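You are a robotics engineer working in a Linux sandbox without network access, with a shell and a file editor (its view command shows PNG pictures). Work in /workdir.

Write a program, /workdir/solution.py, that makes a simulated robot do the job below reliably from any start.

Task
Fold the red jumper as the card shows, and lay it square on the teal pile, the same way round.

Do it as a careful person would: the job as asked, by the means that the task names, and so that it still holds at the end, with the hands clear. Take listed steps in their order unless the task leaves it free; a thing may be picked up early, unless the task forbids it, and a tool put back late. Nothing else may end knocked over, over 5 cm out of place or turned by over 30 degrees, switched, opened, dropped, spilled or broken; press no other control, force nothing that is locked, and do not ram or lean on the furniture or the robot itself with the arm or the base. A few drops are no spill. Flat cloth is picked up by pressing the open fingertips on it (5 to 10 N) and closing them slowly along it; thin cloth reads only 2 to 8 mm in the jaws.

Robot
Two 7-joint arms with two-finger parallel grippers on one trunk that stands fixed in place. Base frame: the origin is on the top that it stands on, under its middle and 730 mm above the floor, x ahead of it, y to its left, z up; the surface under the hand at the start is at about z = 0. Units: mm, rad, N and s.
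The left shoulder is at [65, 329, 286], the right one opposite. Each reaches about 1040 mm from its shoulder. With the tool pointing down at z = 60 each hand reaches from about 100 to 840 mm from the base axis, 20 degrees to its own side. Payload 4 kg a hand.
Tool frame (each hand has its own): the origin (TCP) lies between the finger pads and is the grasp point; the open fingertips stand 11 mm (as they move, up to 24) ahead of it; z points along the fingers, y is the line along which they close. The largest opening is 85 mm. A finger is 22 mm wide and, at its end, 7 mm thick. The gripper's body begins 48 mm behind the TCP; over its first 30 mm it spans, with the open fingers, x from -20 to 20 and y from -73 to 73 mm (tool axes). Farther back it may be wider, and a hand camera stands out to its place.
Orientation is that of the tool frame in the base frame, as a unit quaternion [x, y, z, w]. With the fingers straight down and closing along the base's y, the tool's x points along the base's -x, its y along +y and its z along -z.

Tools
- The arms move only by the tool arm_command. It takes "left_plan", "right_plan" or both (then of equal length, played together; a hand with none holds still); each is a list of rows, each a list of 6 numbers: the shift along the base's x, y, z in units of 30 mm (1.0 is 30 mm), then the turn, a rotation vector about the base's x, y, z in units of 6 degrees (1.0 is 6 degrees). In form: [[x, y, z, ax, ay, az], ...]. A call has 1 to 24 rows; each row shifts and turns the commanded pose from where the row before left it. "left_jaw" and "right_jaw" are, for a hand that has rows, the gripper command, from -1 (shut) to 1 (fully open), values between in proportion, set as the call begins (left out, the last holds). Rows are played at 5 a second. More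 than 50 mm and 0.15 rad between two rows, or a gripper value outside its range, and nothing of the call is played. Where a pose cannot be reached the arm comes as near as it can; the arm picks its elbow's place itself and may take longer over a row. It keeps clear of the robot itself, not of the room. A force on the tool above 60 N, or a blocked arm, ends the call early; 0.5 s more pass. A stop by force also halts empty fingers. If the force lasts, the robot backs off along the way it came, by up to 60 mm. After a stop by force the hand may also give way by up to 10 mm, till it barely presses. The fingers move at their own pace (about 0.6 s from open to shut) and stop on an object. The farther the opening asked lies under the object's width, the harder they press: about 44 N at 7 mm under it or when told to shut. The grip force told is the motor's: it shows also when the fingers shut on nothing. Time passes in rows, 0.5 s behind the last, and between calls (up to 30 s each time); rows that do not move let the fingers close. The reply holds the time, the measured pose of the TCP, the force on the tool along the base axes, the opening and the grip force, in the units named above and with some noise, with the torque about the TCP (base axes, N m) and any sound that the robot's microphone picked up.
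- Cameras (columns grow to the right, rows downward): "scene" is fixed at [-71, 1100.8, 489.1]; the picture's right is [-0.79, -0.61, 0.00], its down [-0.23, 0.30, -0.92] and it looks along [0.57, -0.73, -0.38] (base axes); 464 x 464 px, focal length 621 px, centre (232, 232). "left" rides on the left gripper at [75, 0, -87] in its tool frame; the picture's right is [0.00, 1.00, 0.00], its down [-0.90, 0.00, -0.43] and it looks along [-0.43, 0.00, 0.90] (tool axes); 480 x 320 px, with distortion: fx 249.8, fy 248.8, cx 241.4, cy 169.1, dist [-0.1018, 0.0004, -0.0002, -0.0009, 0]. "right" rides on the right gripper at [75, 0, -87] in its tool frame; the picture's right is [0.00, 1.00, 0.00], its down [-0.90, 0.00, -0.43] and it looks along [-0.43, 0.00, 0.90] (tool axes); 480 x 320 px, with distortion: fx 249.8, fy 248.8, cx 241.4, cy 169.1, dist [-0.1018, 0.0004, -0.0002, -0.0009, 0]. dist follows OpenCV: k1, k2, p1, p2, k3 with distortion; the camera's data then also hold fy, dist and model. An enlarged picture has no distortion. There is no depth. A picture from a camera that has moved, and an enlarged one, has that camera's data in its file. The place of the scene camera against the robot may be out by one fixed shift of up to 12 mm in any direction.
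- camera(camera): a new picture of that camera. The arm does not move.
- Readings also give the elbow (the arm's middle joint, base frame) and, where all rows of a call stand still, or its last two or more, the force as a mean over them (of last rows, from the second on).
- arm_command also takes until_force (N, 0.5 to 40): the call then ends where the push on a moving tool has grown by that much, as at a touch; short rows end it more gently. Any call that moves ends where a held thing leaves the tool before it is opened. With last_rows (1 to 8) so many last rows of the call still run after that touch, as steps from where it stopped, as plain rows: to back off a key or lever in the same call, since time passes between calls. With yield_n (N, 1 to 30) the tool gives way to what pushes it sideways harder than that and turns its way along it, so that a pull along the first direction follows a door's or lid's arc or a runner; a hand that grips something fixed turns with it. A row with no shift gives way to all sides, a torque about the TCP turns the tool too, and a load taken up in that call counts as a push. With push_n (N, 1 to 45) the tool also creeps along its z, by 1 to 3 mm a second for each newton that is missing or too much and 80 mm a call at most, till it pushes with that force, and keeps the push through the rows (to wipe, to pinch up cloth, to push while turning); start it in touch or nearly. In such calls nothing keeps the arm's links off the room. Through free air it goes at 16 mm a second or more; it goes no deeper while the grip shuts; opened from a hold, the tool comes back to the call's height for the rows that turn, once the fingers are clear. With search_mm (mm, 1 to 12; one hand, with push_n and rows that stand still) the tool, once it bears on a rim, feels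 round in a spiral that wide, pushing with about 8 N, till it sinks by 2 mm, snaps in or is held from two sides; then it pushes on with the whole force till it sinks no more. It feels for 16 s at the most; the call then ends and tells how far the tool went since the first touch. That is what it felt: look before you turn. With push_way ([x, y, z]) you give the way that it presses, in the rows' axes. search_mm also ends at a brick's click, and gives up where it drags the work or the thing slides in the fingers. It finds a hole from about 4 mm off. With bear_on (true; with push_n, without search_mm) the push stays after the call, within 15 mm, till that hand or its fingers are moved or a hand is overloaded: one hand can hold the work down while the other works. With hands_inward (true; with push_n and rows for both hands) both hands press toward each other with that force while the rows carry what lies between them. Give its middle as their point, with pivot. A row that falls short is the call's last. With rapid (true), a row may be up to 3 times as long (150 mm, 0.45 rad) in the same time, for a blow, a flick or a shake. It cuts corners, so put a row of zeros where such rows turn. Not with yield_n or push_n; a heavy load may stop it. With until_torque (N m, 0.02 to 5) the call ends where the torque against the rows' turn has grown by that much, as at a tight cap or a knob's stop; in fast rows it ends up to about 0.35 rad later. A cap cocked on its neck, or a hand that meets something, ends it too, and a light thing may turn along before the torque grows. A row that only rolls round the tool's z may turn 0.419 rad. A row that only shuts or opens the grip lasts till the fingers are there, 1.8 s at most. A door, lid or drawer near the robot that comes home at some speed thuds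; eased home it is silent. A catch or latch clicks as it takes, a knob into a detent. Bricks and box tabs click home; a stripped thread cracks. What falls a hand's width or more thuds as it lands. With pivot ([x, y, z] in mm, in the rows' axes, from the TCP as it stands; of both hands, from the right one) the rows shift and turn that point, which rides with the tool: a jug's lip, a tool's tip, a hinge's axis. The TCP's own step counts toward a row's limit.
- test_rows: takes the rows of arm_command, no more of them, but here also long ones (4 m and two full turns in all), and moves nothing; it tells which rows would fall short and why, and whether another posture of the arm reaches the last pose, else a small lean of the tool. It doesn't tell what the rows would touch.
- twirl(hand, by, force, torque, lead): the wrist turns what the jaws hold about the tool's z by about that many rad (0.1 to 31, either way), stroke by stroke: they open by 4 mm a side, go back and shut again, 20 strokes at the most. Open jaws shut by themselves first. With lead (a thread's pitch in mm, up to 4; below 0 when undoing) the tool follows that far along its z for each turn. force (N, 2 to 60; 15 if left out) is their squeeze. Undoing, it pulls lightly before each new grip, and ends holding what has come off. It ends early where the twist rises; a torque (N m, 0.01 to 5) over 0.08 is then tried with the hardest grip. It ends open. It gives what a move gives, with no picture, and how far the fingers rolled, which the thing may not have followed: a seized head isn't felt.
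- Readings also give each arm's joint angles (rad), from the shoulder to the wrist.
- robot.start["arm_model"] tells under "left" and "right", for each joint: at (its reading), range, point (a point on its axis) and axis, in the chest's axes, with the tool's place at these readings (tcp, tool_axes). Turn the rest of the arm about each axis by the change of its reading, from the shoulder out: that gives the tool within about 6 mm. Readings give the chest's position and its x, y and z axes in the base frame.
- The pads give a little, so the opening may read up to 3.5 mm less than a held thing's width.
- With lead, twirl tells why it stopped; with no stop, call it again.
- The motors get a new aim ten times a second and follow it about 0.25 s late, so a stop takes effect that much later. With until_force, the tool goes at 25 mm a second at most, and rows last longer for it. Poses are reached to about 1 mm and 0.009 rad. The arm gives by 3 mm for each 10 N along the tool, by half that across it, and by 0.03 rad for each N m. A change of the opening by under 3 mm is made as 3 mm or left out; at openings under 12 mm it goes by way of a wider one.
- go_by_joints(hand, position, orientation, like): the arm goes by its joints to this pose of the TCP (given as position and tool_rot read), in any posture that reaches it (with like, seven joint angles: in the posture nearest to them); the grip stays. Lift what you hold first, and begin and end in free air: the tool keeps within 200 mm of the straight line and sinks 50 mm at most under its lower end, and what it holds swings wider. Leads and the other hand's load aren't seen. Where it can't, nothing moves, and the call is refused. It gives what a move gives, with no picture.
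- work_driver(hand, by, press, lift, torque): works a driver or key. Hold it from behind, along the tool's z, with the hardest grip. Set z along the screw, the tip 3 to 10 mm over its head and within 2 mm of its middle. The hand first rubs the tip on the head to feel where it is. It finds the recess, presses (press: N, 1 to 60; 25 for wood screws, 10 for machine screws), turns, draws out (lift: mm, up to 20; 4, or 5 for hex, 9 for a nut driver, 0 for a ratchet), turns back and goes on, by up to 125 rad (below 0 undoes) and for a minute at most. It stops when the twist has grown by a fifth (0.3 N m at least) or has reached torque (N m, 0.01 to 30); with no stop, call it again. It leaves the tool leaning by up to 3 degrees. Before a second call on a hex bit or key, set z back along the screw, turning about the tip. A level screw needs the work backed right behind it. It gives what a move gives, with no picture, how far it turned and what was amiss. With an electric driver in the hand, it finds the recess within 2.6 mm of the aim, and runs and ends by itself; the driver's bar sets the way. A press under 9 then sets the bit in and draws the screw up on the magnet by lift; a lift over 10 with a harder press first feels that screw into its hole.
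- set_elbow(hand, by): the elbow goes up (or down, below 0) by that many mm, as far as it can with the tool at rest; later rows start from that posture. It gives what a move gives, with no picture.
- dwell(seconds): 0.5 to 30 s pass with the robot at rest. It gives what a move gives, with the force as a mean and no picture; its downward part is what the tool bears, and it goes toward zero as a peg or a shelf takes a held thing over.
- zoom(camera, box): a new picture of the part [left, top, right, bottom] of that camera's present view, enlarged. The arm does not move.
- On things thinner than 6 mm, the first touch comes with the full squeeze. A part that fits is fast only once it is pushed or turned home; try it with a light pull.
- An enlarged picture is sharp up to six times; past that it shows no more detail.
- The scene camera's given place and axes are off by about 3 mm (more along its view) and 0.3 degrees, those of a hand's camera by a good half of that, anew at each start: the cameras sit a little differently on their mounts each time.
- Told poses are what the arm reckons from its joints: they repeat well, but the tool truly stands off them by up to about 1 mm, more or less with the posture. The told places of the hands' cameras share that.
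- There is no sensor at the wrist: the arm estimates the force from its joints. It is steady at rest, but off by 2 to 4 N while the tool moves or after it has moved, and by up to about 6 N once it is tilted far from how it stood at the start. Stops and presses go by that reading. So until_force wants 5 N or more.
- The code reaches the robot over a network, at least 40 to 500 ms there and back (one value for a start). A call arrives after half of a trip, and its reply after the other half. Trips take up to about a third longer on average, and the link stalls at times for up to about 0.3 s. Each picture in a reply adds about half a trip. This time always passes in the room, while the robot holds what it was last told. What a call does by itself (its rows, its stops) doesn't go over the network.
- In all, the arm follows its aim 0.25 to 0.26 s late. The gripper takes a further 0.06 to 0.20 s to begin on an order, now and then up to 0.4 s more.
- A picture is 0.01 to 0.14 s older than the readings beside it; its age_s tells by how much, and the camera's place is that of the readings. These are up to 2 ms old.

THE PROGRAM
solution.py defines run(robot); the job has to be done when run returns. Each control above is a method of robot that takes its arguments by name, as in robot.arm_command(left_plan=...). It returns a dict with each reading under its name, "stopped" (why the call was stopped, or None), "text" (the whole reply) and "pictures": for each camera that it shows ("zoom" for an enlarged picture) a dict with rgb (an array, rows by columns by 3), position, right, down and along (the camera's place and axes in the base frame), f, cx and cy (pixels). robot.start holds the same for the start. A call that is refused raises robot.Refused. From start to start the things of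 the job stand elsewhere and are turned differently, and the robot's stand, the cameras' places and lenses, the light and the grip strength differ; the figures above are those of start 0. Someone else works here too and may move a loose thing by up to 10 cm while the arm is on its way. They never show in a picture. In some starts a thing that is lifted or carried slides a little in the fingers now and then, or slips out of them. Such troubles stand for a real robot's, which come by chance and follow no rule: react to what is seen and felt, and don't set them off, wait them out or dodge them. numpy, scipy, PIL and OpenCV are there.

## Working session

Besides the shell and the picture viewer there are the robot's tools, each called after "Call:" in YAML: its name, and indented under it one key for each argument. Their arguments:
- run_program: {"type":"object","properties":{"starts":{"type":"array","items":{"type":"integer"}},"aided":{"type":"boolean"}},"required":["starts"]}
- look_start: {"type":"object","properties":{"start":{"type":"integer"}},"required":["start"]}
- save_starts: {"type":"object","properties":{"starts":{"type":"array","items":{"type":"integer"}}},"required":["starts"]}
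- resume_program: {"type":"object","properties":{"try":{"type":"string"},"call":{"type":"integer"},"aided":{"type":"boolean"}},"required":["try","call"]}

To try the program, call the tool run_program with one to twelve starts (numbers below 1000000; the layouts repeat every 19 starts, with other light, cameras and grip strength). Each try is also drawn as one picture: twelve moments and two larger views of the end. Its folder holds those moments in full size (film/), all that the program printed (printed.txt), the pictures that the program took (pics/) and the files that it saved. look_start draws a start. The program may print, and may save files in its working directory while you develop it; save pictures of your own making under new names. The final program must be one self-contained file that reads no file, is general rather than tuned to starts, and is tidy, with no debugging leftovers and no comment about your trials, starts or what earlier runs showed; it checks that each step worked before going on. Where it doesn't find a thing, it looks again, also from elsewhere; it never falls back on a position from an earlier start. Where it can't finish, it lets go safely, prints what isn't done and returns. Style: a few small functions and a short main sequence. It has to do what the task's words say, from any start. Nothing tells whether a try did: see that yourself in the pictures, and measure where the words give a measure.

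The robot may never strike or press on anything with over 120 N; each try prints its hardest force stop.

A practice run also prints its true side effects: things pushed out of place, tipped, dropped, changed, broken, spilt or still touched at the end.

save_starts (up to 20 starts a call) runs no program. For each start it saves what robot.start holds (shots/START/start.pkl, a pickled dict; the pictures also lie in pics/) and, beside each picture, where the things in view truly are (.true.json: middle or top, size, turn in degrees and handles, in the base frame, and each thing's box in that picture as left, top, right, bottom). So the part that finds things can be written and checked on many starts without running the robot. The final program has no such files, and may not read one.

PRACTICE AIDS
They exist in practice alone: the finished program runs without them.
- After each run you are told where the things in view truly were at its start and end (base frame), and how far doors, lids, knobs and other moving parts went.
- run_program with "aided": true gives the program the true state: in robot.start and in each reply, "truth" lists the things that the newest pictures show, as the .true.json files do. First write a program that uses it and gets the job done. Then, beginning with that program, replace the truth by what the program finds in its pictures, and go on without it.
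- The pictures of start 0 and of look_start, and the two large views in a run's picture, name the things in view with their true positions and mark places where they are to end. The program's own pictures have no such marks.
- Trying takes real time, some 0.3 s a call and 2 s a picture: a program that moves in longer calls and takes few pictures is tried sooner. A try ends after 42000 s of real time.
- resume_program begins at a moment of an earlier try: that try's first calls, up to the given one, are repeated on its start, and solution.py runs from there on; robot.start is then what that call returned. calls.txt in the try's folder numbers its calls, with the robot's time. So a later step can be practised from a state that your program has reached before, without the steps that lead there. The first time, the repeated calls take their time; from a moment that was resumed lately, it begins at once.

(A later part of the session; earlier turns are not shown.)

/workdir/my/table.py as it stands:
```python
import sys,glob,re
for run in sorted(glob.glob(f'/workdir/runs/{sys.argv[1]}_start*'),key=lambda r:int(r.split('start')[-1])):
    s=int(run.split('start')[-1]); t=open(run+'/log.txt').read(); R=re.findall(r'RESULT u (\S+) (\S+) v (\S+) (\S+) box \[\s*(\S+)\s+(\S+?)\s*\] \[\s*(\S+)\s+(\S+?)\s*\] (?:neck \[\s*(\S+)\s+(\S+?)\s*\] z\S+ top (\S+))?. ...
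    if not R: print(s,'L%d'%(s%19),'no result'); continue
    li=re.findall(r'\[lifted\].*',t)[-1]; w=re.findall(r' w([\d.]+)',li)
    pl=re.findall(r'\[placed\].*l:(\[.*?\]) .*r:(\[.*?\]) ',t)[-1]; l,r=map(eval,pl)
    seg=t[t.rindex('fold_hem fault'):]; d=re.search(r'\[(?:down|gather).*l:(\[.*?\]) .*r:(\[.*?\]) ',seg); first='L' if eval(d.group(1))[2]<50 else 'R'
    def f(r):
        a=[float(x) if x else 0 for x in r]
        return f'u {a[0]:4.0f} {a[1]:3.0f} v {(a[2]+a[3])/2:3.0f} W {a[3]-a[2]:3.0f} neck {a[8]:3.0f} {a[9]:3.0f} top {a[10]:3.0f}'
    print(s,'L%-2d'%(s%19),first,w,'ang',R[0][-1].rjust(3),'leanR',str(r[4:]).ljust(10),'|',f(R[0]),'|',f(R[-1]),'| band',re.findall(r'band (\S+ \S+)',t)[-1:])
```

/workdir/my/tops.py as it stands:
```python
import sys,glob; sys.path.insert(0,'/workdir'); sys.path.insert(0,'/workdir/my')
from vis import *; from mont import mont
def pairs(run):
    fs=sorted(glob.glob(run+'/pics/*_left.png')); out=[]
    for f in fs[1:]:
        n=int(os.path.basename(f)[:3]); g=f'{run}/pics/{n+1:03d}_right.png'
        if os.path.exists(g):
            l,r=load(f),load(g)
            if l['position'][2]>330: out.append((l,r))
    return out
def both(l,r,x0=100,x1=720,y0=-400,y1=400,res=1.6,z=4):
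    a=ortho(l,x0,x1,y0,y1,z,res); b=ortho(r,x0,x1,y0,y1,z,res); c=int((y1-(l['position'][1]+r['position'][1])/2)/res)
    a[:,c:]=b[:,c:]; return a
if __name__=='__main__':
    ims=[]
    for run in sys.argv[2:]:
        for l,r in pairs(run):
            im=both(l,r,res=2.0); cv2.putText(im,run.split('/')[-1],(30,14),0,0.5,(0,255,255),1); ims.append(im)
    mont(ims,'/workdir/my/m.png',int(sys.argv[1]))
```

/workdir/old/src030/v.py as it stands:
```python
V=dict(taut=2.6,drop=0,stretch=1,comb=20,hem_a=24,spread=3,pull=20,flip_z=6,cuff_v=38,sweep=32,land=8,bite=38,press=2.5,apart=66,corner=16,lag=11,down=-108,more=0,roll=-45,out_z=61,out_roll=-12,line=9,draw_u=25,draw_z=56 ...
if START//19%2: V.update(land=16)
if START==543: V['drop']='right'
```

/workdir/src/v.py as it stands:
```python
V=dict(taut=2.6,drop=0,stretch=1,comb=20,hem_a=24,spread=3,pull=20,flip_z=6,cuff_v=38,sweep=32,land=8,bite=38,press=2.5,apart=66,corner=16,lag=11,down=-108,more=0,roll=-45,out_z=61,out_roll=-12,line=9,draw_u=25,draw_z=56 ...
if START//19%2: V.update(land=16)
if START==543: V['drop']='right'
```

```bash
cd /workdir; ls my; ls runs | tail -15; cat my/looks.py; cat my/final.py
```

```text
band.py
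drift.py
dry.py
ed.py
ends.py
ends2.py
final.py
heaps.py
last.py
lifted.py
looks.py
m.png
m1.png
m2.png
mont.py
packets.py
scenes.py
scenes0.png
scenes1.png
sleeves.py
stage.py
t_perc.py
table.py
tops.py
trouble.py
029_start522
029_start524
029_start527
030_start533
030_start537
030_start539
030_start541
030_start543
030_start546
030_start552
030_start558
030_start561
030_start563
030_start564
030_start568
"""looks.py cols prefix "starts" idx... : top views of look pairs, centred on the look line. env BOX=(x0,x1,dy0,dy1) RES"""
import sys,glob,re; sys.path.insert(0,'/workdir'); sys.path.insert(0,'/workdir/my')
from tops import *
from stage import runs,pairs
if __name__=='__main__':
    ims=[]; box=eval(os.environ.get('BOX','(150,720,-400,400)')); res=float(os.environ.get('RES',1.7)); only=sys.argv[3].split()
    for run in runs(sys.argv[2]):
        s=run.split('start')[-1]
        if only and s not in only: continue
        ps=pairs(run)
        for i in sys.argv[4:]:
            i=int(i)
            if i>=len(ps) or -i>len(ps): continue
            l,r=ps[i]; y=(l['position'][1]+r['position'][1])/2
            im=both(l,r,box[0],box[1],round(y)+box[2],round(y)+box[3],res=res,z=float(os.environ.get('Z',6))); im=(255*(im/255.)**0.7).astype(np.uint8)
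            cv2.putText(im,f'{s} #{i}',(30,14),0,0.5,(255,0,0),1); ims.append(im)
    mont(ims,'/workdir/my/m.png',int(sys.argv[1]))
"""final.py cols prefix "starts" : end views in the pile's frame (top view + oblique)"""
import sys,glob,re; sys.path.insert(0,'/workdir'); sys.path.insert(0,'/workdir/my')
from tops import *
from stage import runs
def rect(p,o,a,half=135,res=0.8,z=76):
    u=np.array([np.cos(np.radians(a)),np.sin(np.radians(a))]); v=np.array([-u[1],u[0]])
    s=np.arange(half,-half,-res); xy=np.array(o)+s[:,None,None]*u+s[None,:,None]*v
    uv=project(p,np.dstack([xy,np.full(xy.shape[:2],float(z))])).astype(np.float32)
    im=cv2.remap(p['rgb'],uv[...,0],uv[...,1],cv2.INTER_CUBIC)[...,::-1].copy()
    im=(255*(im/255.)**0.65).astype(np.uint8)
    c=half/res; r=92/res; cv2.rectangle(im,(int(c-r),int(c-r)),(int(c+r),int(c+r)),(0,255,255),1); return im
if __name__=='__main__':
    ims=[]; only=sys.argv[3].split()
    for run in runs(sys.argv[2]):
        s=run.split('start')[-1]
        if only and s not in only: continue
        m=re.findall(r'RESULT.* pile (\S+) (\S+) (\S+)',open(run+'/log.txt').read())
        if not m: continue
        x,y,a=map(float,m[-1]); fs=sorted(glob.glob(run+'/pics/*_left.png'))
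        im=rect(load(fs[-2]),(x,y),a); cv2.putText(im,s,(4,14),0,0.5,(255,0,0),1); H=im.shape[0]
        ob=cv2.imread(fs[-1])[:300,70:410]; ob=(255*(ob/255.)**0.65).astype(np.uint8); ob=cv2.resize(ob,(H,H))
        ims.append(np.hstack([im,ob]))
    mont(ims,'/workdir/my/m.png',int(sys.argv[1]))
```

```bash
cd /workdir && python3 my/final.py 3 030 "" && python3 my/table.py 030 | cut -c1-250
```

```text
533 L1  R ['4.8', '6.8'] ang  37 leanR [6, 57]    | u  -93  81 v   7 W 164 neck  54   0 top  99 | u  -80  88 v   4 W 167 neck  84   9 top  92 | band ['4 -2']
537 L5  L ['3.2', '6.8'] ang  20 leanR [-32, 10]  | u  -92  78 v  -3 W 146 neck  39  -9 top 100 | u  -78  95 v  -6 W 154 neck  74 -12 top  93 | band ['4 2']
539 L7 no result
541 L9  R ['5.5', '4.8'] ang   9 leanR [-1, 61]   | u  -79  79 v  -5 W 158 neck  43   5 top 109 | u  -73  89 v  -2 W 155 neck  89  13 top 106 | band ['13 8']
543 L11 no result
546 L14 no result
552 L1  R ['5.7', '6.5'] ang  37 leanR [5, 56]    | u  -95  75 v  -1 W 162 neck  55   4 top  98 | u  -85  82 v  -2 W 163 neck  87  13 top  94 | band ['7 7']
558 L7 no result
561 L10 no result
563 L12 L ['4.3', '4.3'] ang -21 leanR [-38, 26]  | u  -97  60 v   2 W 161 neck  51  -5 top 104 | u  -87  76 v   4 W 169 neck  82   2 top  95 | band ['2 3']
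564 L13 R ['4.8', '5.1'] ang   0 leanR [-12, 55]  | u -102  65 v   2 W 153 neck  45  -6 top 100 | u  -86  77 v  -3 W 160 neck  81  -6 top  96 | band ['4 2']
568 L17 R ['5.5', '5.3'] ang -25 leanR [-7, 61]   | u -111  54 v  -5 W 152 neck  48 -21 top  98 | u  -95  77 v  -8 W 157 neck  82 -25 top  95 | band ['4 1']
```

View /workdir/my/m.png

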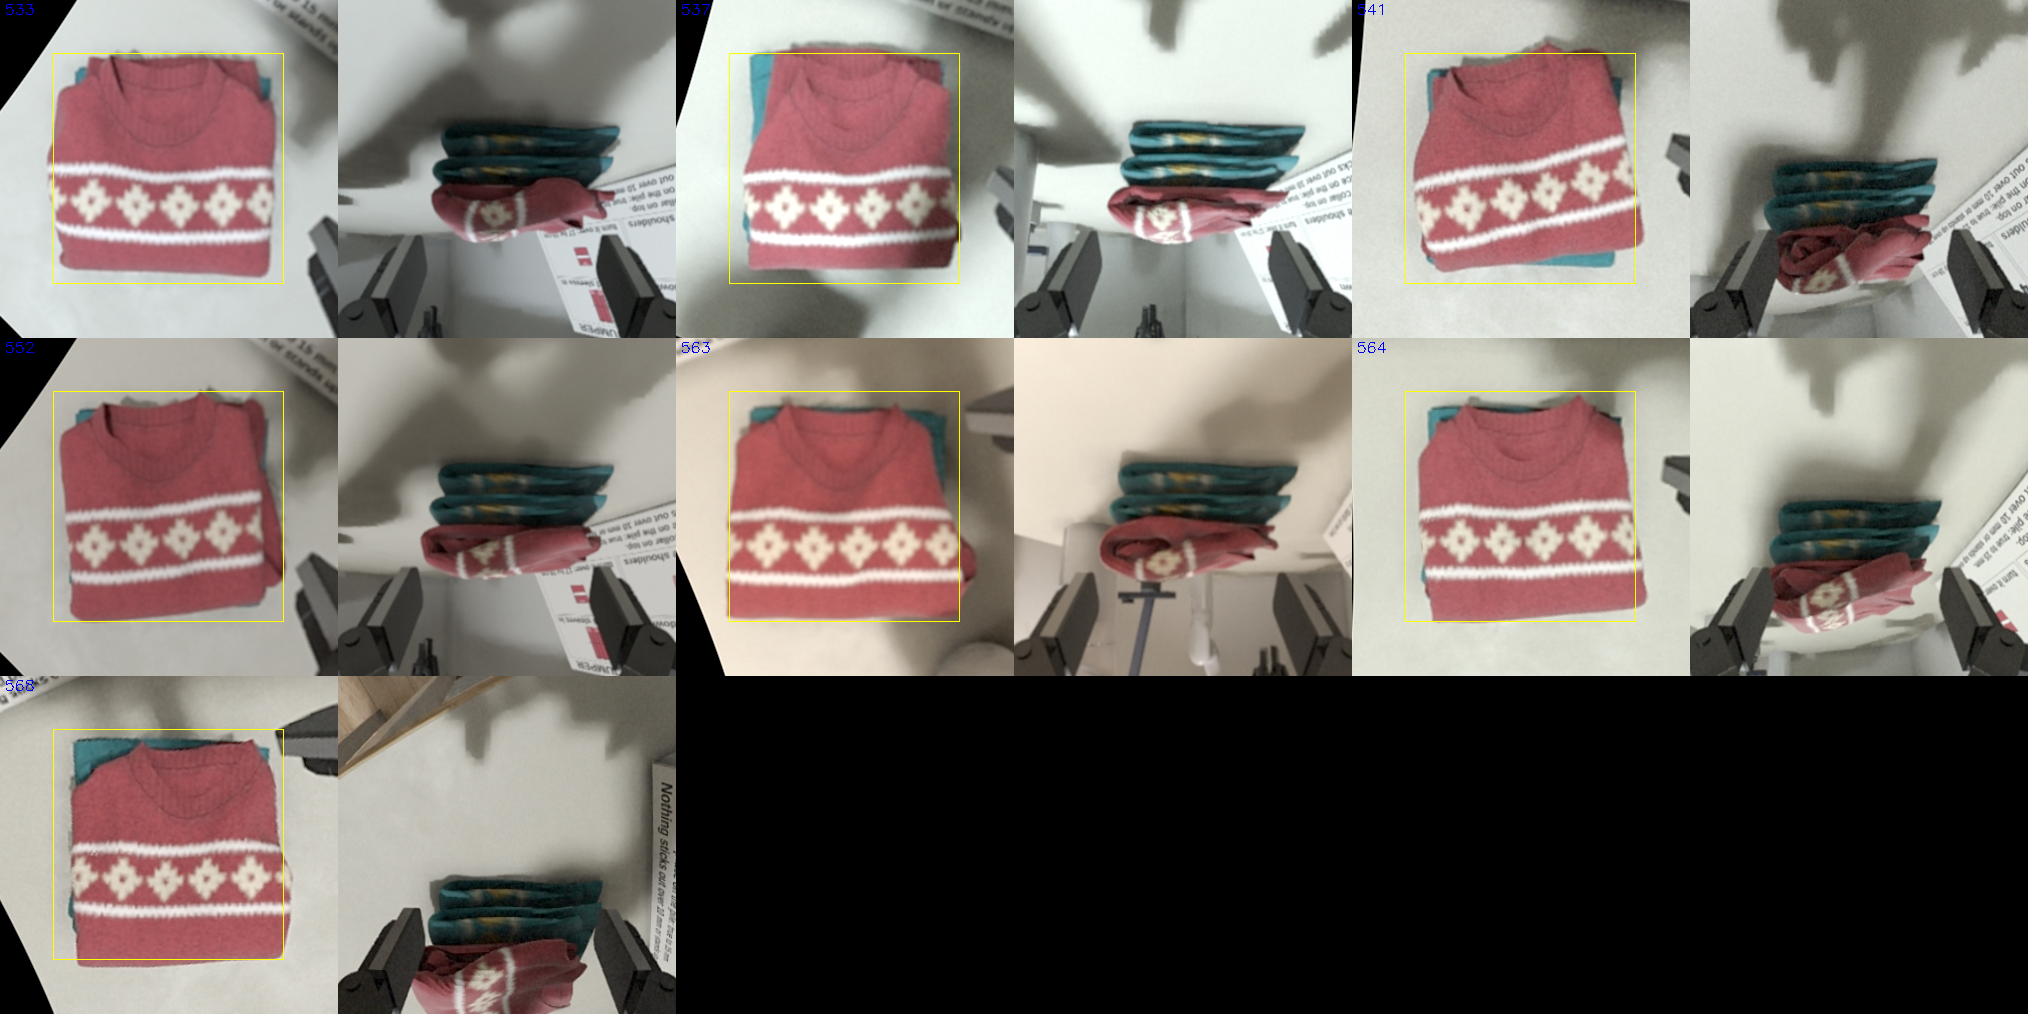

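```bash
cd /workdir && python3 my/final.py 3 029 "" && python3 my/table.py 029 | cut -c1-250; cat old/src029/v.py; diff old/src029/d_steps.py src/d_steps.py | head -120
```

```text
495 L1  R ['3.6', '7.6'] ang  37 leanR [7, 57]    | u  -87  69 v   4 W 153 neck  38 -13 top 100 | u  -83  75 v   2 W 163 neck  77  -9 top  89 | band ['4 6']
496 L2  L ['6.1', '5.5'] ang -25 leanR [-36, 28]  | u -100  58 v  -2 W 156 neck  56  14 top  99 | u  -91  76 v  -2 W 158 neck  82  13 top  90 | band ['5 4']
500 L6  L ['4.5', '5.1'] ang  24 leanR [-33, 4]   | u  -99  59 v  -0 W 161 neck  54  -6 top  96 | u  -86  79 v   2 W 167 neck  85   4 top  89 | band ['5 2']
502 L8  L ['6.4', '6.8'] ang -19 leanR [-35, 30]  | u -101  64 v  -0 W 163 neck  61  -7 top  98 | u  -91  81 v  -4 W 172 neck  86  -9 top  89 | band ['5 1']
503 L9  R ['3.3', '7.8'] ang   9 leanR [-2, 61]   | u  -81  67 v  -6 W 147 neck  72 -10 top  98 | u  -73  87 v -11 W 160 neck  96 -14 top  91 | band ['18 8']
504 L10 L ['5.6', '6.9'] ang -31 leanR [-24, 46]  | u -101  65 v  -4 W 165 neck  67  -2 top  95 | u  -92  81 v  -8 W 172 neck  86  -5 top  91 | band ['5 2']
513 L0  L ['7.6', '6.8'] ang  16 leanR [-15, 46]  | u  -89  77 v   6 W 153 neck  68   7 top  99 | u  -71  91 v  12 W 166 neck  99  16 top  99 | band ['26 -1']
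515 L2  L ['7.3', '7.6'] ang -25 leanR [-37, 28]  | u -101  65 v   2 W 170 neck  55  13 top  99 | u  -91  76 v  -1 W 162 neck  78   7 top  96 | band ['2 4']
518 L5  L ['6.4', '4.3'] ang  19 leanR [-34, 9]   | u  -98  47 v   4 W 144 neck  44   4 top 108 | u  -93  69 v   4 W 151 neck  73   3 top 102 | band ['-1 -4']
522 L9  R ['2.9', '7.9'] ang   9 leanR [-2, 61]   | u  -99  52 v  -8 W 156 neck  58 -21 top 107 | u  -96  74 v -11 W 164 neck  75 -21 top  94 | band ['1 4']
524 L11 no result
527 L14 R ['2.5', '6.7'] ang -32 leanR [-20, 50]  | u -117  47 v -10 W 142 neck  41 -16 top  98 | u -101  77 v  -8 W 151 neck  86  -4 top  97 | band ['4 0']
V=dict(taut=2.6,drop=0,stretch=0,comb=20,hem_a=24,spread=3,pull=20,flip_z=6,cuff_v=38,sweep=32,land=24,bite=36,tilt=7,press=1.5,apart=66,corner=16,lag=11,down=-108,more=0,roll=-45,out_z=61,out_roll=-12,line=9,draw_u=25,draw_z=56.5,pat_u=-55,pat_z=59)
if START//19%2: V.update(stretch=6,comb=5)
if START==502: V['drop']='left'
if START==524: V['drop']='right'
41c41
<     middle, half = heap.mean(0) + [30, 0], 110
---
>     spots = heap.mean(0) + [[30, 110], [30, -110]]
43,44c43
<         spots = {h: middle + [0, half * k] for h, k in SIDE.items()}
<         arms.move({h: pose(xy, 180, outward(h, xy)) for h, xy in spots.items()})
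---
>         arms.move({h: pose(xy, 180, outward(h, xy)) for h, xy in zip(HANDS, spots)})
46,51c45,49
<         left, right = (find_tip(largest_patch(sample(p, redness(p), GRID, 8) > RED, link=25), way)
<                        for p, way in zip(map(arms.picture, HANDS), (85, -62)))
<         off, wider = (left + right) / 2 - middle, max((left - right)[1] / 2 + 25, 110) - half
<         middle, half = middle + off, half + wider
<         say('    tips', left, right, off)  # dev
<         if abs(off[1]) < 30 and abs(off[0]) < 80 and wider < 30:
---
>         left, right = tips = np.array([find_tip(largest_patch(sample(p, redness(p), GRID, 8) > RED, link=25), way)
>                                        for p, way in zip(map(arms.picture, HANDS), (85, -62))])
>         say('    tips', left, right)  # dev
>         beyond = (tips - spots)[:, 1] * [1, -1]
>         if beyond.max() < 15 and beyond.min() > -90 and abs(tips - spots)[:, 0].max() < 130:
55a54,55
>         out = max((left - right)[1] / 2 + 30, 110)
>         spots = np.c_[np.minimum(tips[:, 0], arms.wall - 150), tips[:, 1].mean() + np.array([out, -out])]
279a280,300
> def gather(arms, packet, hand, width):
>     """Pins the packet with one finger and scrapes all its layers up to it with the other."""
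>     def fingers(opening, tilt, press):
>         grip = pose(packet.at(-opening / 2, 65 * SIDE[hand]), 0, packet.angle + 90, tilt * packet.u)
>         return arms.touching({hand: arms.leant(hand, grip)}, opening, press)[hand]
>     arms.move({hand: [shifted(fingers(width, 7, 0), z=z) for z in (150, 50)]}, jaw=width)
>     snap(arms, hand)  # dev
>     for again in range(2):
>         if again:
>             width += 10
>             for opening, tilt in ((20, -8), (width, -12)):
>                 arms.move({hand: fingers(opening, tilt, -6)}, jaw=opening, step=25, pressing=True)
>         for opening, tilt in ((width, 7), (width - 13, 9), (width - 26, 11), (14, 11), (0, 9)):
>             arms.move({hand: fingers(opening, tilt, V['press'])}, jaw=opening, step=25, pressing=True)
>             log(arms, f'gather {opening}'); opening in (width, width - 26) and snap(arms, hand)  # dev
>         arms.move({hand: fingers(0, 7, -8)})
>         log(arms, 'gathered'); snap(arms, hand)  # dev
>         if arms.width(hand) > ALL_LAYERS:
>             return
> 
> 
282c303
<     grips = {h: pose(packet.at(0, 65 * k), 0, packet.angle + 90, V['tilt'] * packet.u) for h, k in SIDE.items()}
---
>     grips = {h: pose(packet.at(0, 65 * k), 0, packet.angle + 90, 7 * packet.u) for h, k in SIDE.items()}
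287c308
<     pinch(arms, {first: grips[first]}, width, packet.u, V['press'])
---
>     gather(arms, packet, first, width)
289,290c310,312
<     arms.move({first: pose(grips[first][:2], 17, packet.angle + 90, lean)})
<     pinch(arms, {second: grips[second]}, width, packet.u, V['press'])
---
>     arms.move({first: pose(grips[first][:2], 14, packet.angle + 90, lean)})
>     gather(arms, packet, second, width)
>     check_held(arms, HANDS)
298c320
<     take_packet(arms, packet, bite + 4)
---
>     take_packet(arms, packet, bite + 8)
316,318c338,341
< def fingertips(pile, u, v, z, width, turn=0):
<     """The pose that puts the left hand's open fingertips side by side across the pile."""
<     return pose(pile.at(u, v), z + 1 - drawn_back(width), pile.angle + turn, -6 * pile.u)
---
> def stroke(arms, pile, way, width, **manner):
>     """Takes the left hand's open fingertips, side by side across the pile, through (u, v, z, turn)."""
>     poses = [pose(pile.at(u, v), z + 1 - drawn_back(width), pile.angle + turn, -6 * pile.u) for u, v, z, turn in way]
>     arms.move({'left': [arms.leant('left', p) for p in poses]}, jaw=width, **manner)
323,324c346,347
<     arms.move({'left': [fingertips(pile, V['comb'], 0, z, 44) for z in (140, 67)] + [fingertips(pile, 40, 0, 66, 44)]}, jaw=44, step=30)
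<     arms.move({'left': [fingertips(pile, u, 0, z, 85) for u, z in ((50, 63), (60, 62), (90, 62), (90, 140))]}, jaw=85, step=30)
---
>     stroke(arms, pile, [(u, 0, z, 0) for u, z in ((V['comb'], 140), (V['comb'], 67), (40, 66))], 44, step=30)
>     stroke(arms, pile, [(u, 0, z, 0) for u, z in ((50, 63), (60, 62), (90, 62), (90, 140))], 85, step=30)
336c359
<         arms.move({'left': [fingertips(pile, start, 0, z, 85, np.clip(skew, -pull, pull)) for z in (150, V['draw_z'], V['draw_z'])]}, jaw=85, pressing=True)
---
>         stroke(arms, pile, [(start, 0, z, np.clip(skew, -pull, pull)) for z in (150, V['draw_z'], V['draw_z'])], 85, pressing=True)
338c361
<         arms.move({'left': fingertips(pile, start + pull, 0, V['draw_z'], 85)}, step=12, pressing=True)
---
>         stroke(arms, pile, [(start + pull, 0, V['draw_z'], 0)], 85, step=12, pressing=True)
340c363
<         arms.move({'left': fingertips(pile, start + pull, 0, 140, 85)})
---
>         stroke(arms, pile, [(start + pull, 0, 140, 0)], 85)
346,348c369,371
<         spot = pose(pile.at(V['pat_u'], v), V['pat_z'], pile.angle, -10 * pile.u)
<         arms.move({'left': shifted(spot, z=70)}, jaw=48)
<         arms.move({'left': [spot, spot]}, step=25)
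---
>         above, on = (V['pat_u'], v, 130, 0), (V['pat_u'], v, V['pat_z'] + 2, 0)
>         stroke(arms, pile, [above], 48)
>         stroke(arms, pile, [on, on], 48, step=25)
350c373
<         arms.move({'left': shifted(spot, z=70)})
---
>         stroke(arms, pile, [above], 48)
```

View /workdir/my/m.png

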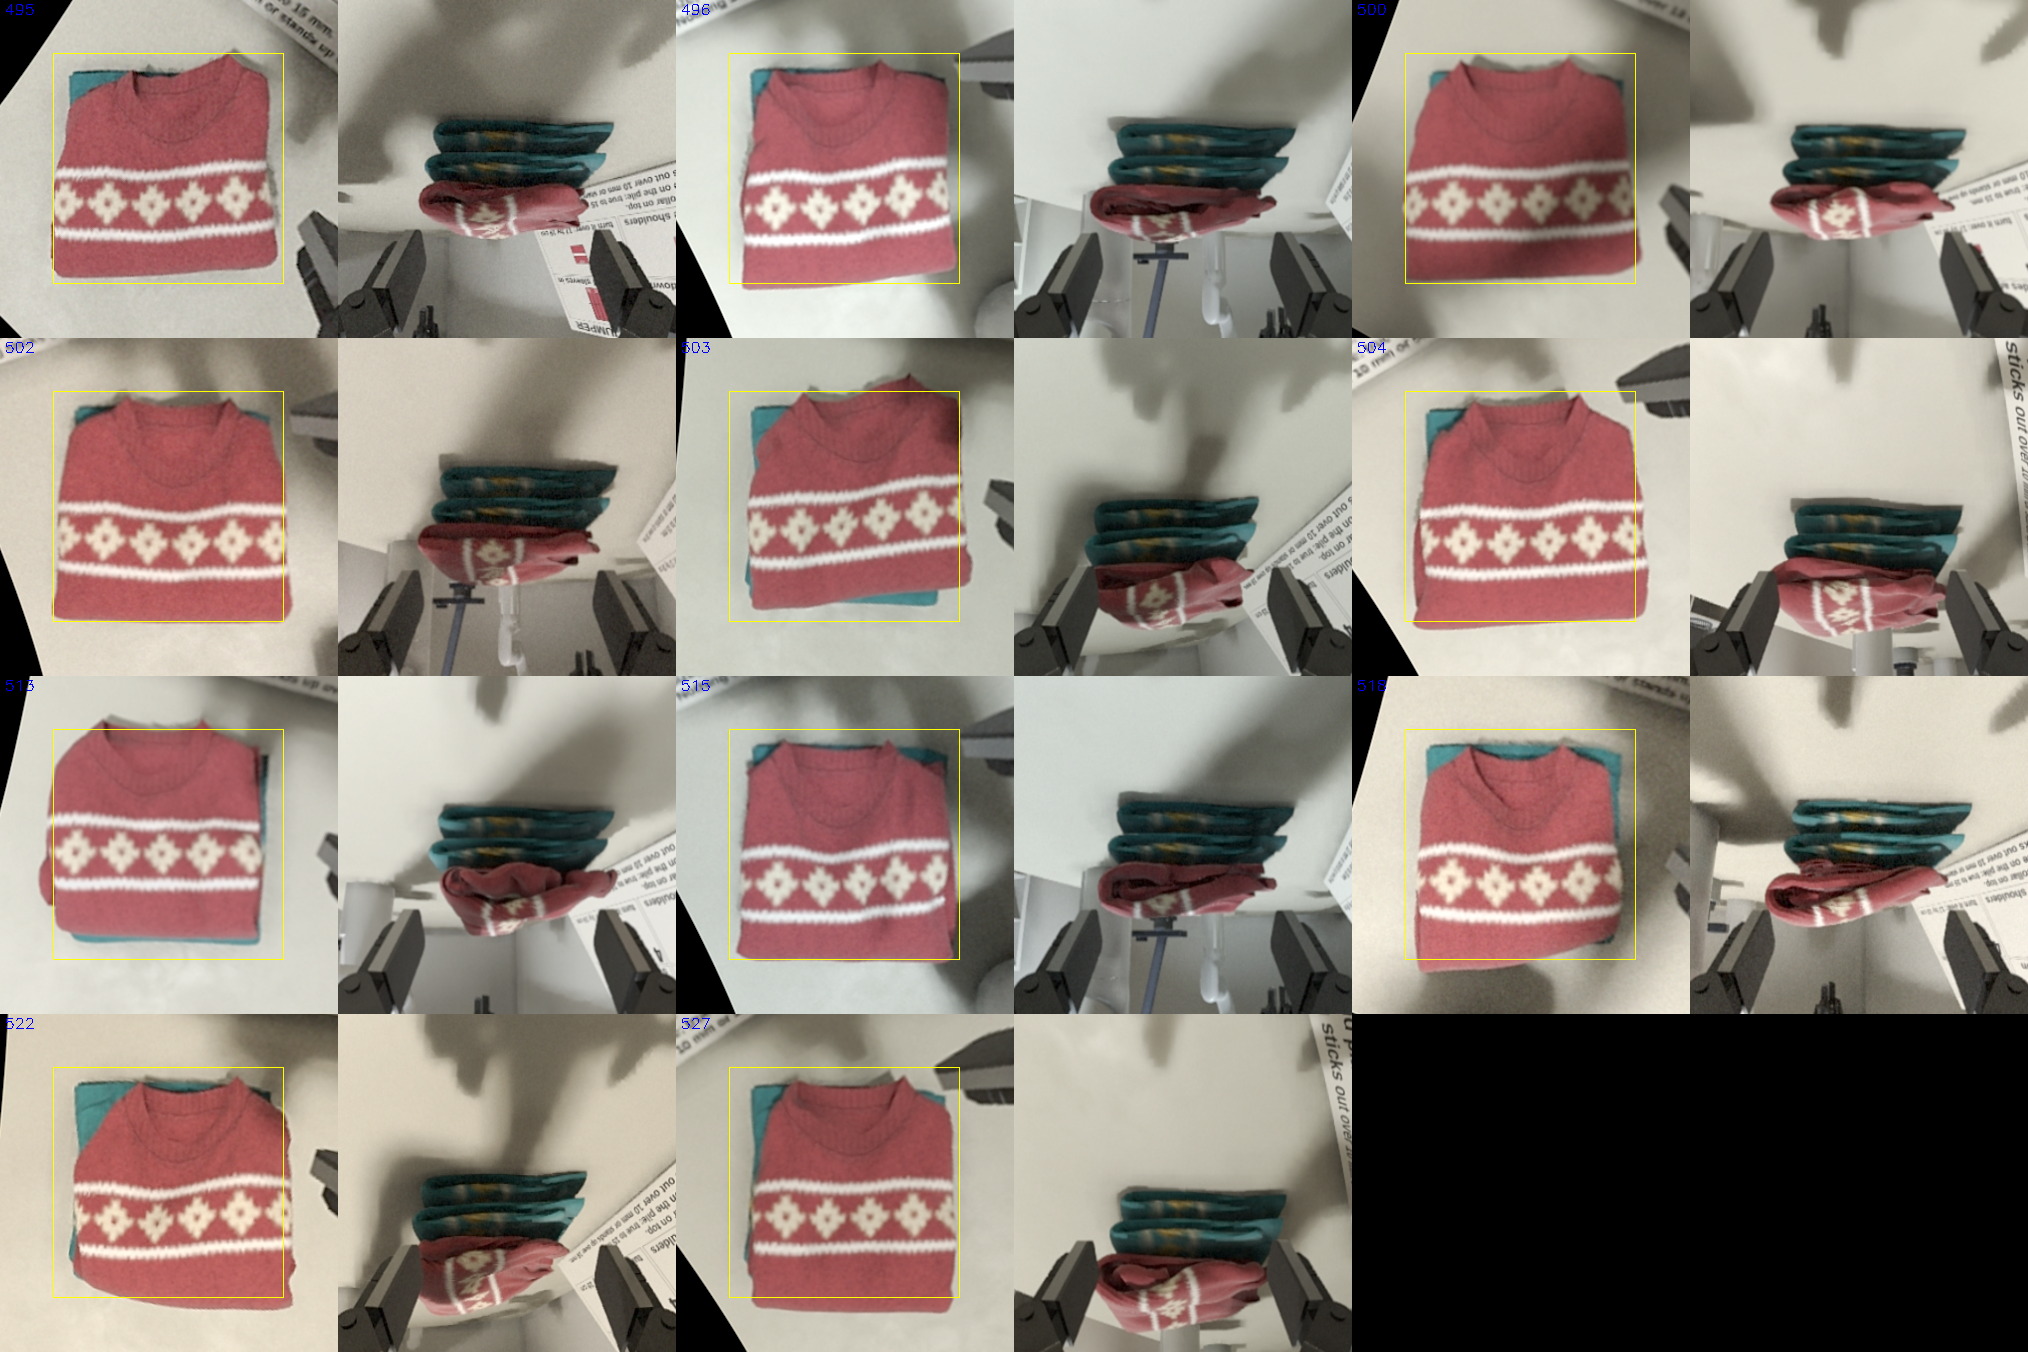

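```bash
cd /workdir && BOX="(80,740,-420,420)" RES=2 python3 my/looks.py 4 030 "539 546 561 558" 0 1 && for s in 546 561; do echo == $s; grep -v "^\[\(down\|shut\|look\|heap\|up\|slack\)" runs/030_start$s/log.txt | grep -v "^      \(left\|right\)" | cut -c1-200 | head -44; done
```

```text
== 546
variant {'taut': 2.6, 'drop': 0, 'stretch': 1, 'comb': 20, 'hem_a': 24, 'spread': 3, 'pull': 20, 'flip_z': 6, 'cuff_v': 38, 'sweep': 32, 'land': 8, 'bite': 38, 'press': 2.5, 'apart': 66, 'corner': 16,
    tips [460.4 266.3] [495.4 100.6]
    truth centre=[443, 190, 23] own_corners=[[481, 286, 4], [516, 88, 10], [457, 143, 9], [387, 196, 3]] neck=[511, 200, 1] top_z=86 0.19
    elbow right 8 -> -12 [ 377. -226.  576.] drift [-3.]
    elbow right -3 -> -12 [ 377. -250.  556.] drift [0.]
[drawn] t=74.7 real=1043 l:[420, 370, 12, 70, 0, 0] F[-2, -2, 1] w3.2 sw-9 r:[420, -254, 13, 110, 0, 0] F[-3, 4, 0] w3.2 sw-22
    elbow right 1 -> -12 [341. -98. 683.] drift [2.]
    truth centre=[370, -25, 7] own_corners=[[407, 301, 35], [425, -227, 15], [328, -196, 1], [354, 115, 1]] neck=[291, -32, 2] top_z=35 0.6
    hem [259.3 106. ] [225.3 -98. ] 432.7
    elbow left 31 -> 54 [595. 110. 419.] drift [12.]
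[flipped] t=124.0 real=1489 l:[595, 110, 9, -90, -6, 0] F[-1, 0, 1] w2.8 sw65 r:[595, -102, 9, -90, -6, 0] F[-1, 0, -1] w3.2 sw-21
    elbow left 51 -> 48 [463. 139. 480.] drift [-16.]
    truth centre=[462, -17, 6] own_corners=[[408, 305, 34], [441, -225, 15], [358, -183, 2], [354, 115, 1]] neck=[299, -32, 2] top_z=35 0.83
    spread fault -17.0 340:68/-165 ends 300 660
    frame [299.5 -34.2] 4.17097695386323 30:95/-107 55:133/-162 100:204/-268 160:329/-244 220:141/-143 280:137/-135 340:129/-122 ends -3 358
[laid] t=159.1 real=1707 l:[357, 32, 16, 4, 4, 25] F[-1, 0, 1] w2.0 sw-1 r:[634, 40, 12, -1, 21, 23] F[-2, -1, 1] w2.8 sw18
    elbow right 20 -> 12 [ 414. -194.  504.] drift [-8.]
    elbow right 12 -> -12 [ 388. -194.  504.] drift [-6.]
    elbow right 1 -> -12 [ 335. -129.  712.] drift [-0.]
    truth centre=[459, -35, 7] own_corners=[[414, 276, 21], [441, -225, 15], [357, -183, 2], [368, 32, 24]] neck=[301, -29, 2] top_z=35 0.73
    elbow right 1 -> -12 [ 335. -130.  503.] drift [2.]
    fold_side left fault -8.0 30:89/-108 55:102/-162 100:213/-266 160:256/-245 220:94/-147 280:79/-139 340:64/-126 ends -3 364
[laid] t=202.6 real=1920 l:[642, -61, 12, 9, 26, -23] F[3, 1, 4] w2.8 sw9 r:[366, -92, 17, 4, 8, -25] F[-1, 1, 0] w2.8 sw-37
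    elbow left 9 -> 33 [497.  97. 363.] drift [17.]
    elbow left 36 -> 51 [455. 126. 504.] drift [9.]
    elbow right 1 -> -12 [ 335. -129.  712.] drift [-0.]
    truth centre=[458, -20, 7] own_corners=[[414, 276, 21], [467, -225, 14], [352, -88, 28], [368, 32, 24]] neck=[301, -29, 2] top_z=31 0.63
    elbow right 0 -> -12 [ 336. -129.  502.] drift [-0.]
    fold_side right fault -2.0 30:89/-87 55:101/-94 100:213/-236 160:254/-239 220:95/-94 280:81/-85 340:68/-64 ends -3 364
    elbow right -5 -> -15 [ 335. -364.  554.] drift [4.]
[laid] t=255.1 real=2293 l:[588, -50, 16, 77, -7, 2] F[-1, 0, 1] w2.8 sw-5 r:[335, -364, 220, -45, 0, 0] F[-1, -1, -2] w39.6 sw12
    truth centre=[478, -56, 8] own_corners=[[628, -50, 12], [467, -225, 14], [352, -88, 28], [367, 23, 18]] neck=[301, -29, 2] top_z=41 0.54
    elbow right 1 -> -12 [ 335. -129.  503.] drift [2.]
    lay_sleeve left fault -27.0 30:90/-86 55:99/-93 100:94/-236 160:97/-239 220:93/-95 280:81/-89 340:68/-72 ends -3 364
[laid] t=292.3 real=2583 l:[334, 295, 221, 45, 0, 0] F[0, -1, -1] w40.0 sw1 r:[529, 20, 16, -65, -17, -8] F[-1, 1, -2] w3.6 sw-37
    elbow right 1 -> -12 [ 335. -129.  712.] drift [-0.]
    truth centre=[490, -15, 9] own_corners=[[629, -50, 12], [549, 6, 6], [354, -63, 15], [367, 24, 18]] neck=[301, -29, 2] top_z=39 0.45
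    elbow right 1 -> -12 [ 335. -129.  502.] drift [2.]
    lay_sleeve right fault -31.0 30:88/-85 55:99/-89 100:95/-73 160:97/-96 220:94/-95 280:82/-88 340:68/-72 ends -3 364
   TROUBLE arm_command stopped in row 5 (right hand): the force on the tool passed its limit at 60 N (the readings are from after the stop); the commanded pose is now the measured one [] [([644.2, 51.
<run_path>.Trouble: a move ended 87 mm short (stopped in row 5 (right hand): the force on the tool passed its limit at 60 N (the readings are from after the stop); the commanded pose is now the measur
    elbow right 1 -> -12 [ 335. -129.  712.] drift [-0.]
    truth centre=[490, -15, 9] own_corners=[[629, -50, 12], [549, 6, 6], [354, -63, 15], [367, 24, 18]] neck=[301, -29, 2] top_z=39 0.45
    elbow right 0 -> -12 [ 335. -130.  502.] drift [-0.]
== 561
variant {'taut': 2.6, 'drop': 0, 'stretch': 1, 'comb': 20, 'hem_a': 24, 'spread': 3, 'pull': 20, 'flip_z': 6, 'cuff_v': 38, 'sweep': 32, 'land': 16, 'bite': 38, 'press': 2.5, 'apart': 66, 'corner': 16
    tips [449.  326.1] [456.3 159.2]
    truth centre=[419, 256, 23] own_corners=[[473, 343, 5], [474, 144, 10], [425, 208, 9], [365, 271, 3]] neck=[488, 257, 2] top_z=85 0.19
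    elbow right 8 -> -12 [ 325. -150.  583.] drift [-5.]
    elbow right -3 -> -15 [ 325. -225.  603.] drift [5.]
    elbow right 2 -> -33 [ 325. -254.  607.] drift [23.]
    elbow right 21 -> -12 [ 368. -258.  346.] drift [-3.]
   REFUSED go_by_joints it found no way there; nothing moved
[drawn] t=83.1 real=1408 l:[369, 366, 12, 70, 0, 0] F[1, -3, 0] w2.9 sw4 r:[367, -257, 12, 110, 0, 0] F[1, 1, 1] w2.9 sw15
    elbow right 14 -> -12 [ 347. -259.  466.] drift [-7.]
    elbow right 1 -> -12 [ 289. -102.  683.] drift [-13.]
    elbow right 5 -> -12 [283. -76. 712.] drift [-5.]
    truth centre=[315, -22, 6] own_corners=[[363, 312, 33], [378, -226, 12], [274, -193, 1], [292, 119, 1]] neck=[234, -29, 2] top_z=35 0.61
    hem [207.3 102. ] [ 175.3 -100. ] 374.7
    elbow left 25 -> 15 [375. 106. 508.] drift [17.]
    elbow left 36 -> -24 [536. 106. 416.] drift [13.]
[flipped] t=159.6 real=2182 l:[544, 106, 9, -90, -5, 0] F[0, 0, 2] w3.2 sw-33 r:[544, -104, 8, -90, -6, 0] F[1, 1, 3] w4.0 sw-23
    truth centre=[401, -17, 5] own_corners=[[363, 324, 26], [393, -227, 12], [295, -183, 1], [292, 119, 1]] neck=[238, -31, 2] top_z=31 0.84
    spread fault -9.0 280:62/-167 340:175/-287 ends 236 594
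    frame [236.3 -25.9] 3.016522400061934 30:73/-114 55:118/-161 100:197/-270 160:344/-268 220:133/-147 280:128/-136 340:121/-114 ends -3 363
    elbow right 2 -> -12 [ 283. -270.  538.] drift [1.]
    elbow right 4 -> -36 [ 283. -356.  554.] drift [24.]
    elbow left 8 -> -15 [491. 139. 376.] drift [3.]
    elbow left -7 -> -21 [491. 139. 326.] drift [1.]
[laid] t=210.1 real=2365 l:[572, 49, 11, -1, 16, 24] F[-1, 1, 0] w2.9 sw-45 r:[282, -356, 219, -45, 0, 0] F[1, 1, 1] w40.0 sw-13
    elbow right 0 -> -12 [ 283. -121.  712.] drift [1.]
    truth centre=[402, -19, 6] own_corners=[[363, 325, 25], [393, -227, 12], [295, -183, 1], [298, 118, 1]] neck=[240, -28, 2] top_z=31 0.8
    elbow right 1 -> -21 [ 283. -121.  501.] drift [11.]
    fold_side left fault 14.0 30:70/-116 55:107/-162 100:188/-270 160:325/-268 220:117/-147 280:95/-137 340:59/-115 ends -3 370
    elbow right 5 -> -12 [ 283. -356.  554.] drift [-14.]
   TROUBLE arm_command stopped in row 6 (right hand): the arm was blocked (upper arm on something outside); the commanded pose is now the measured one [] [([282.1, 101.2, 193.9], [0.812, 0.227, -0.054
<run_path>.Trouble: a move ended 53 mm short (stopped in row 6 (right hand): the arm was blocked (upper arm on something outside); the commanded pose is now the measured one)
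    elbow right 18 -> 12 [ 284. -297.  539.] drift [0.]
    elbow right 18 -> 12 [ 267. -306.  537.] drift [-2.]
    elbow right -2 -> -12 [ 283. -121.  712.] drift [3.]
    truth centre=[402, -19, 6] own_corners=[[363, 325, 25], [393, -227, 12], [295, -183, 1], [298, 118, 1]] neck=[240, -28, 2] top_z=31 0.8
    elbow right 1 -> -21 [ 284. -121.  502.] drift [10.]
    fold_side left fault 14.0 30:71/-116 55:107/-164 100:189/-268 160:326/-268 220:117/-147 280:95/-137 340:59/-112 ends -3 370
    elbow right 0 -> -15 [ 283. -356.  554.] drift [6.]
   TROUBLE arm_command stopped in row 6 (right hand): the arm was blocked (upper arm on something outside); the commanded pose is now the measured one [] [([283.2, 101.3, 194.4], [0.78, 0.23, -0.086, 
<run_path>.Trouble: a move ended 59 mm short (stopped in row 6 (right hand): the arm was blocked (upper arm on something outside); the commanded pose is now the measured one)
    elbow right 18 -> 12 [ 284. -290.  537.] drift [0.]
    elbow right 18 -> 12 [ 267. -301.  537.] drift [-1.]
    elbow right -1 -> -12 [ 283. -121.  712.] drift [1.]
```

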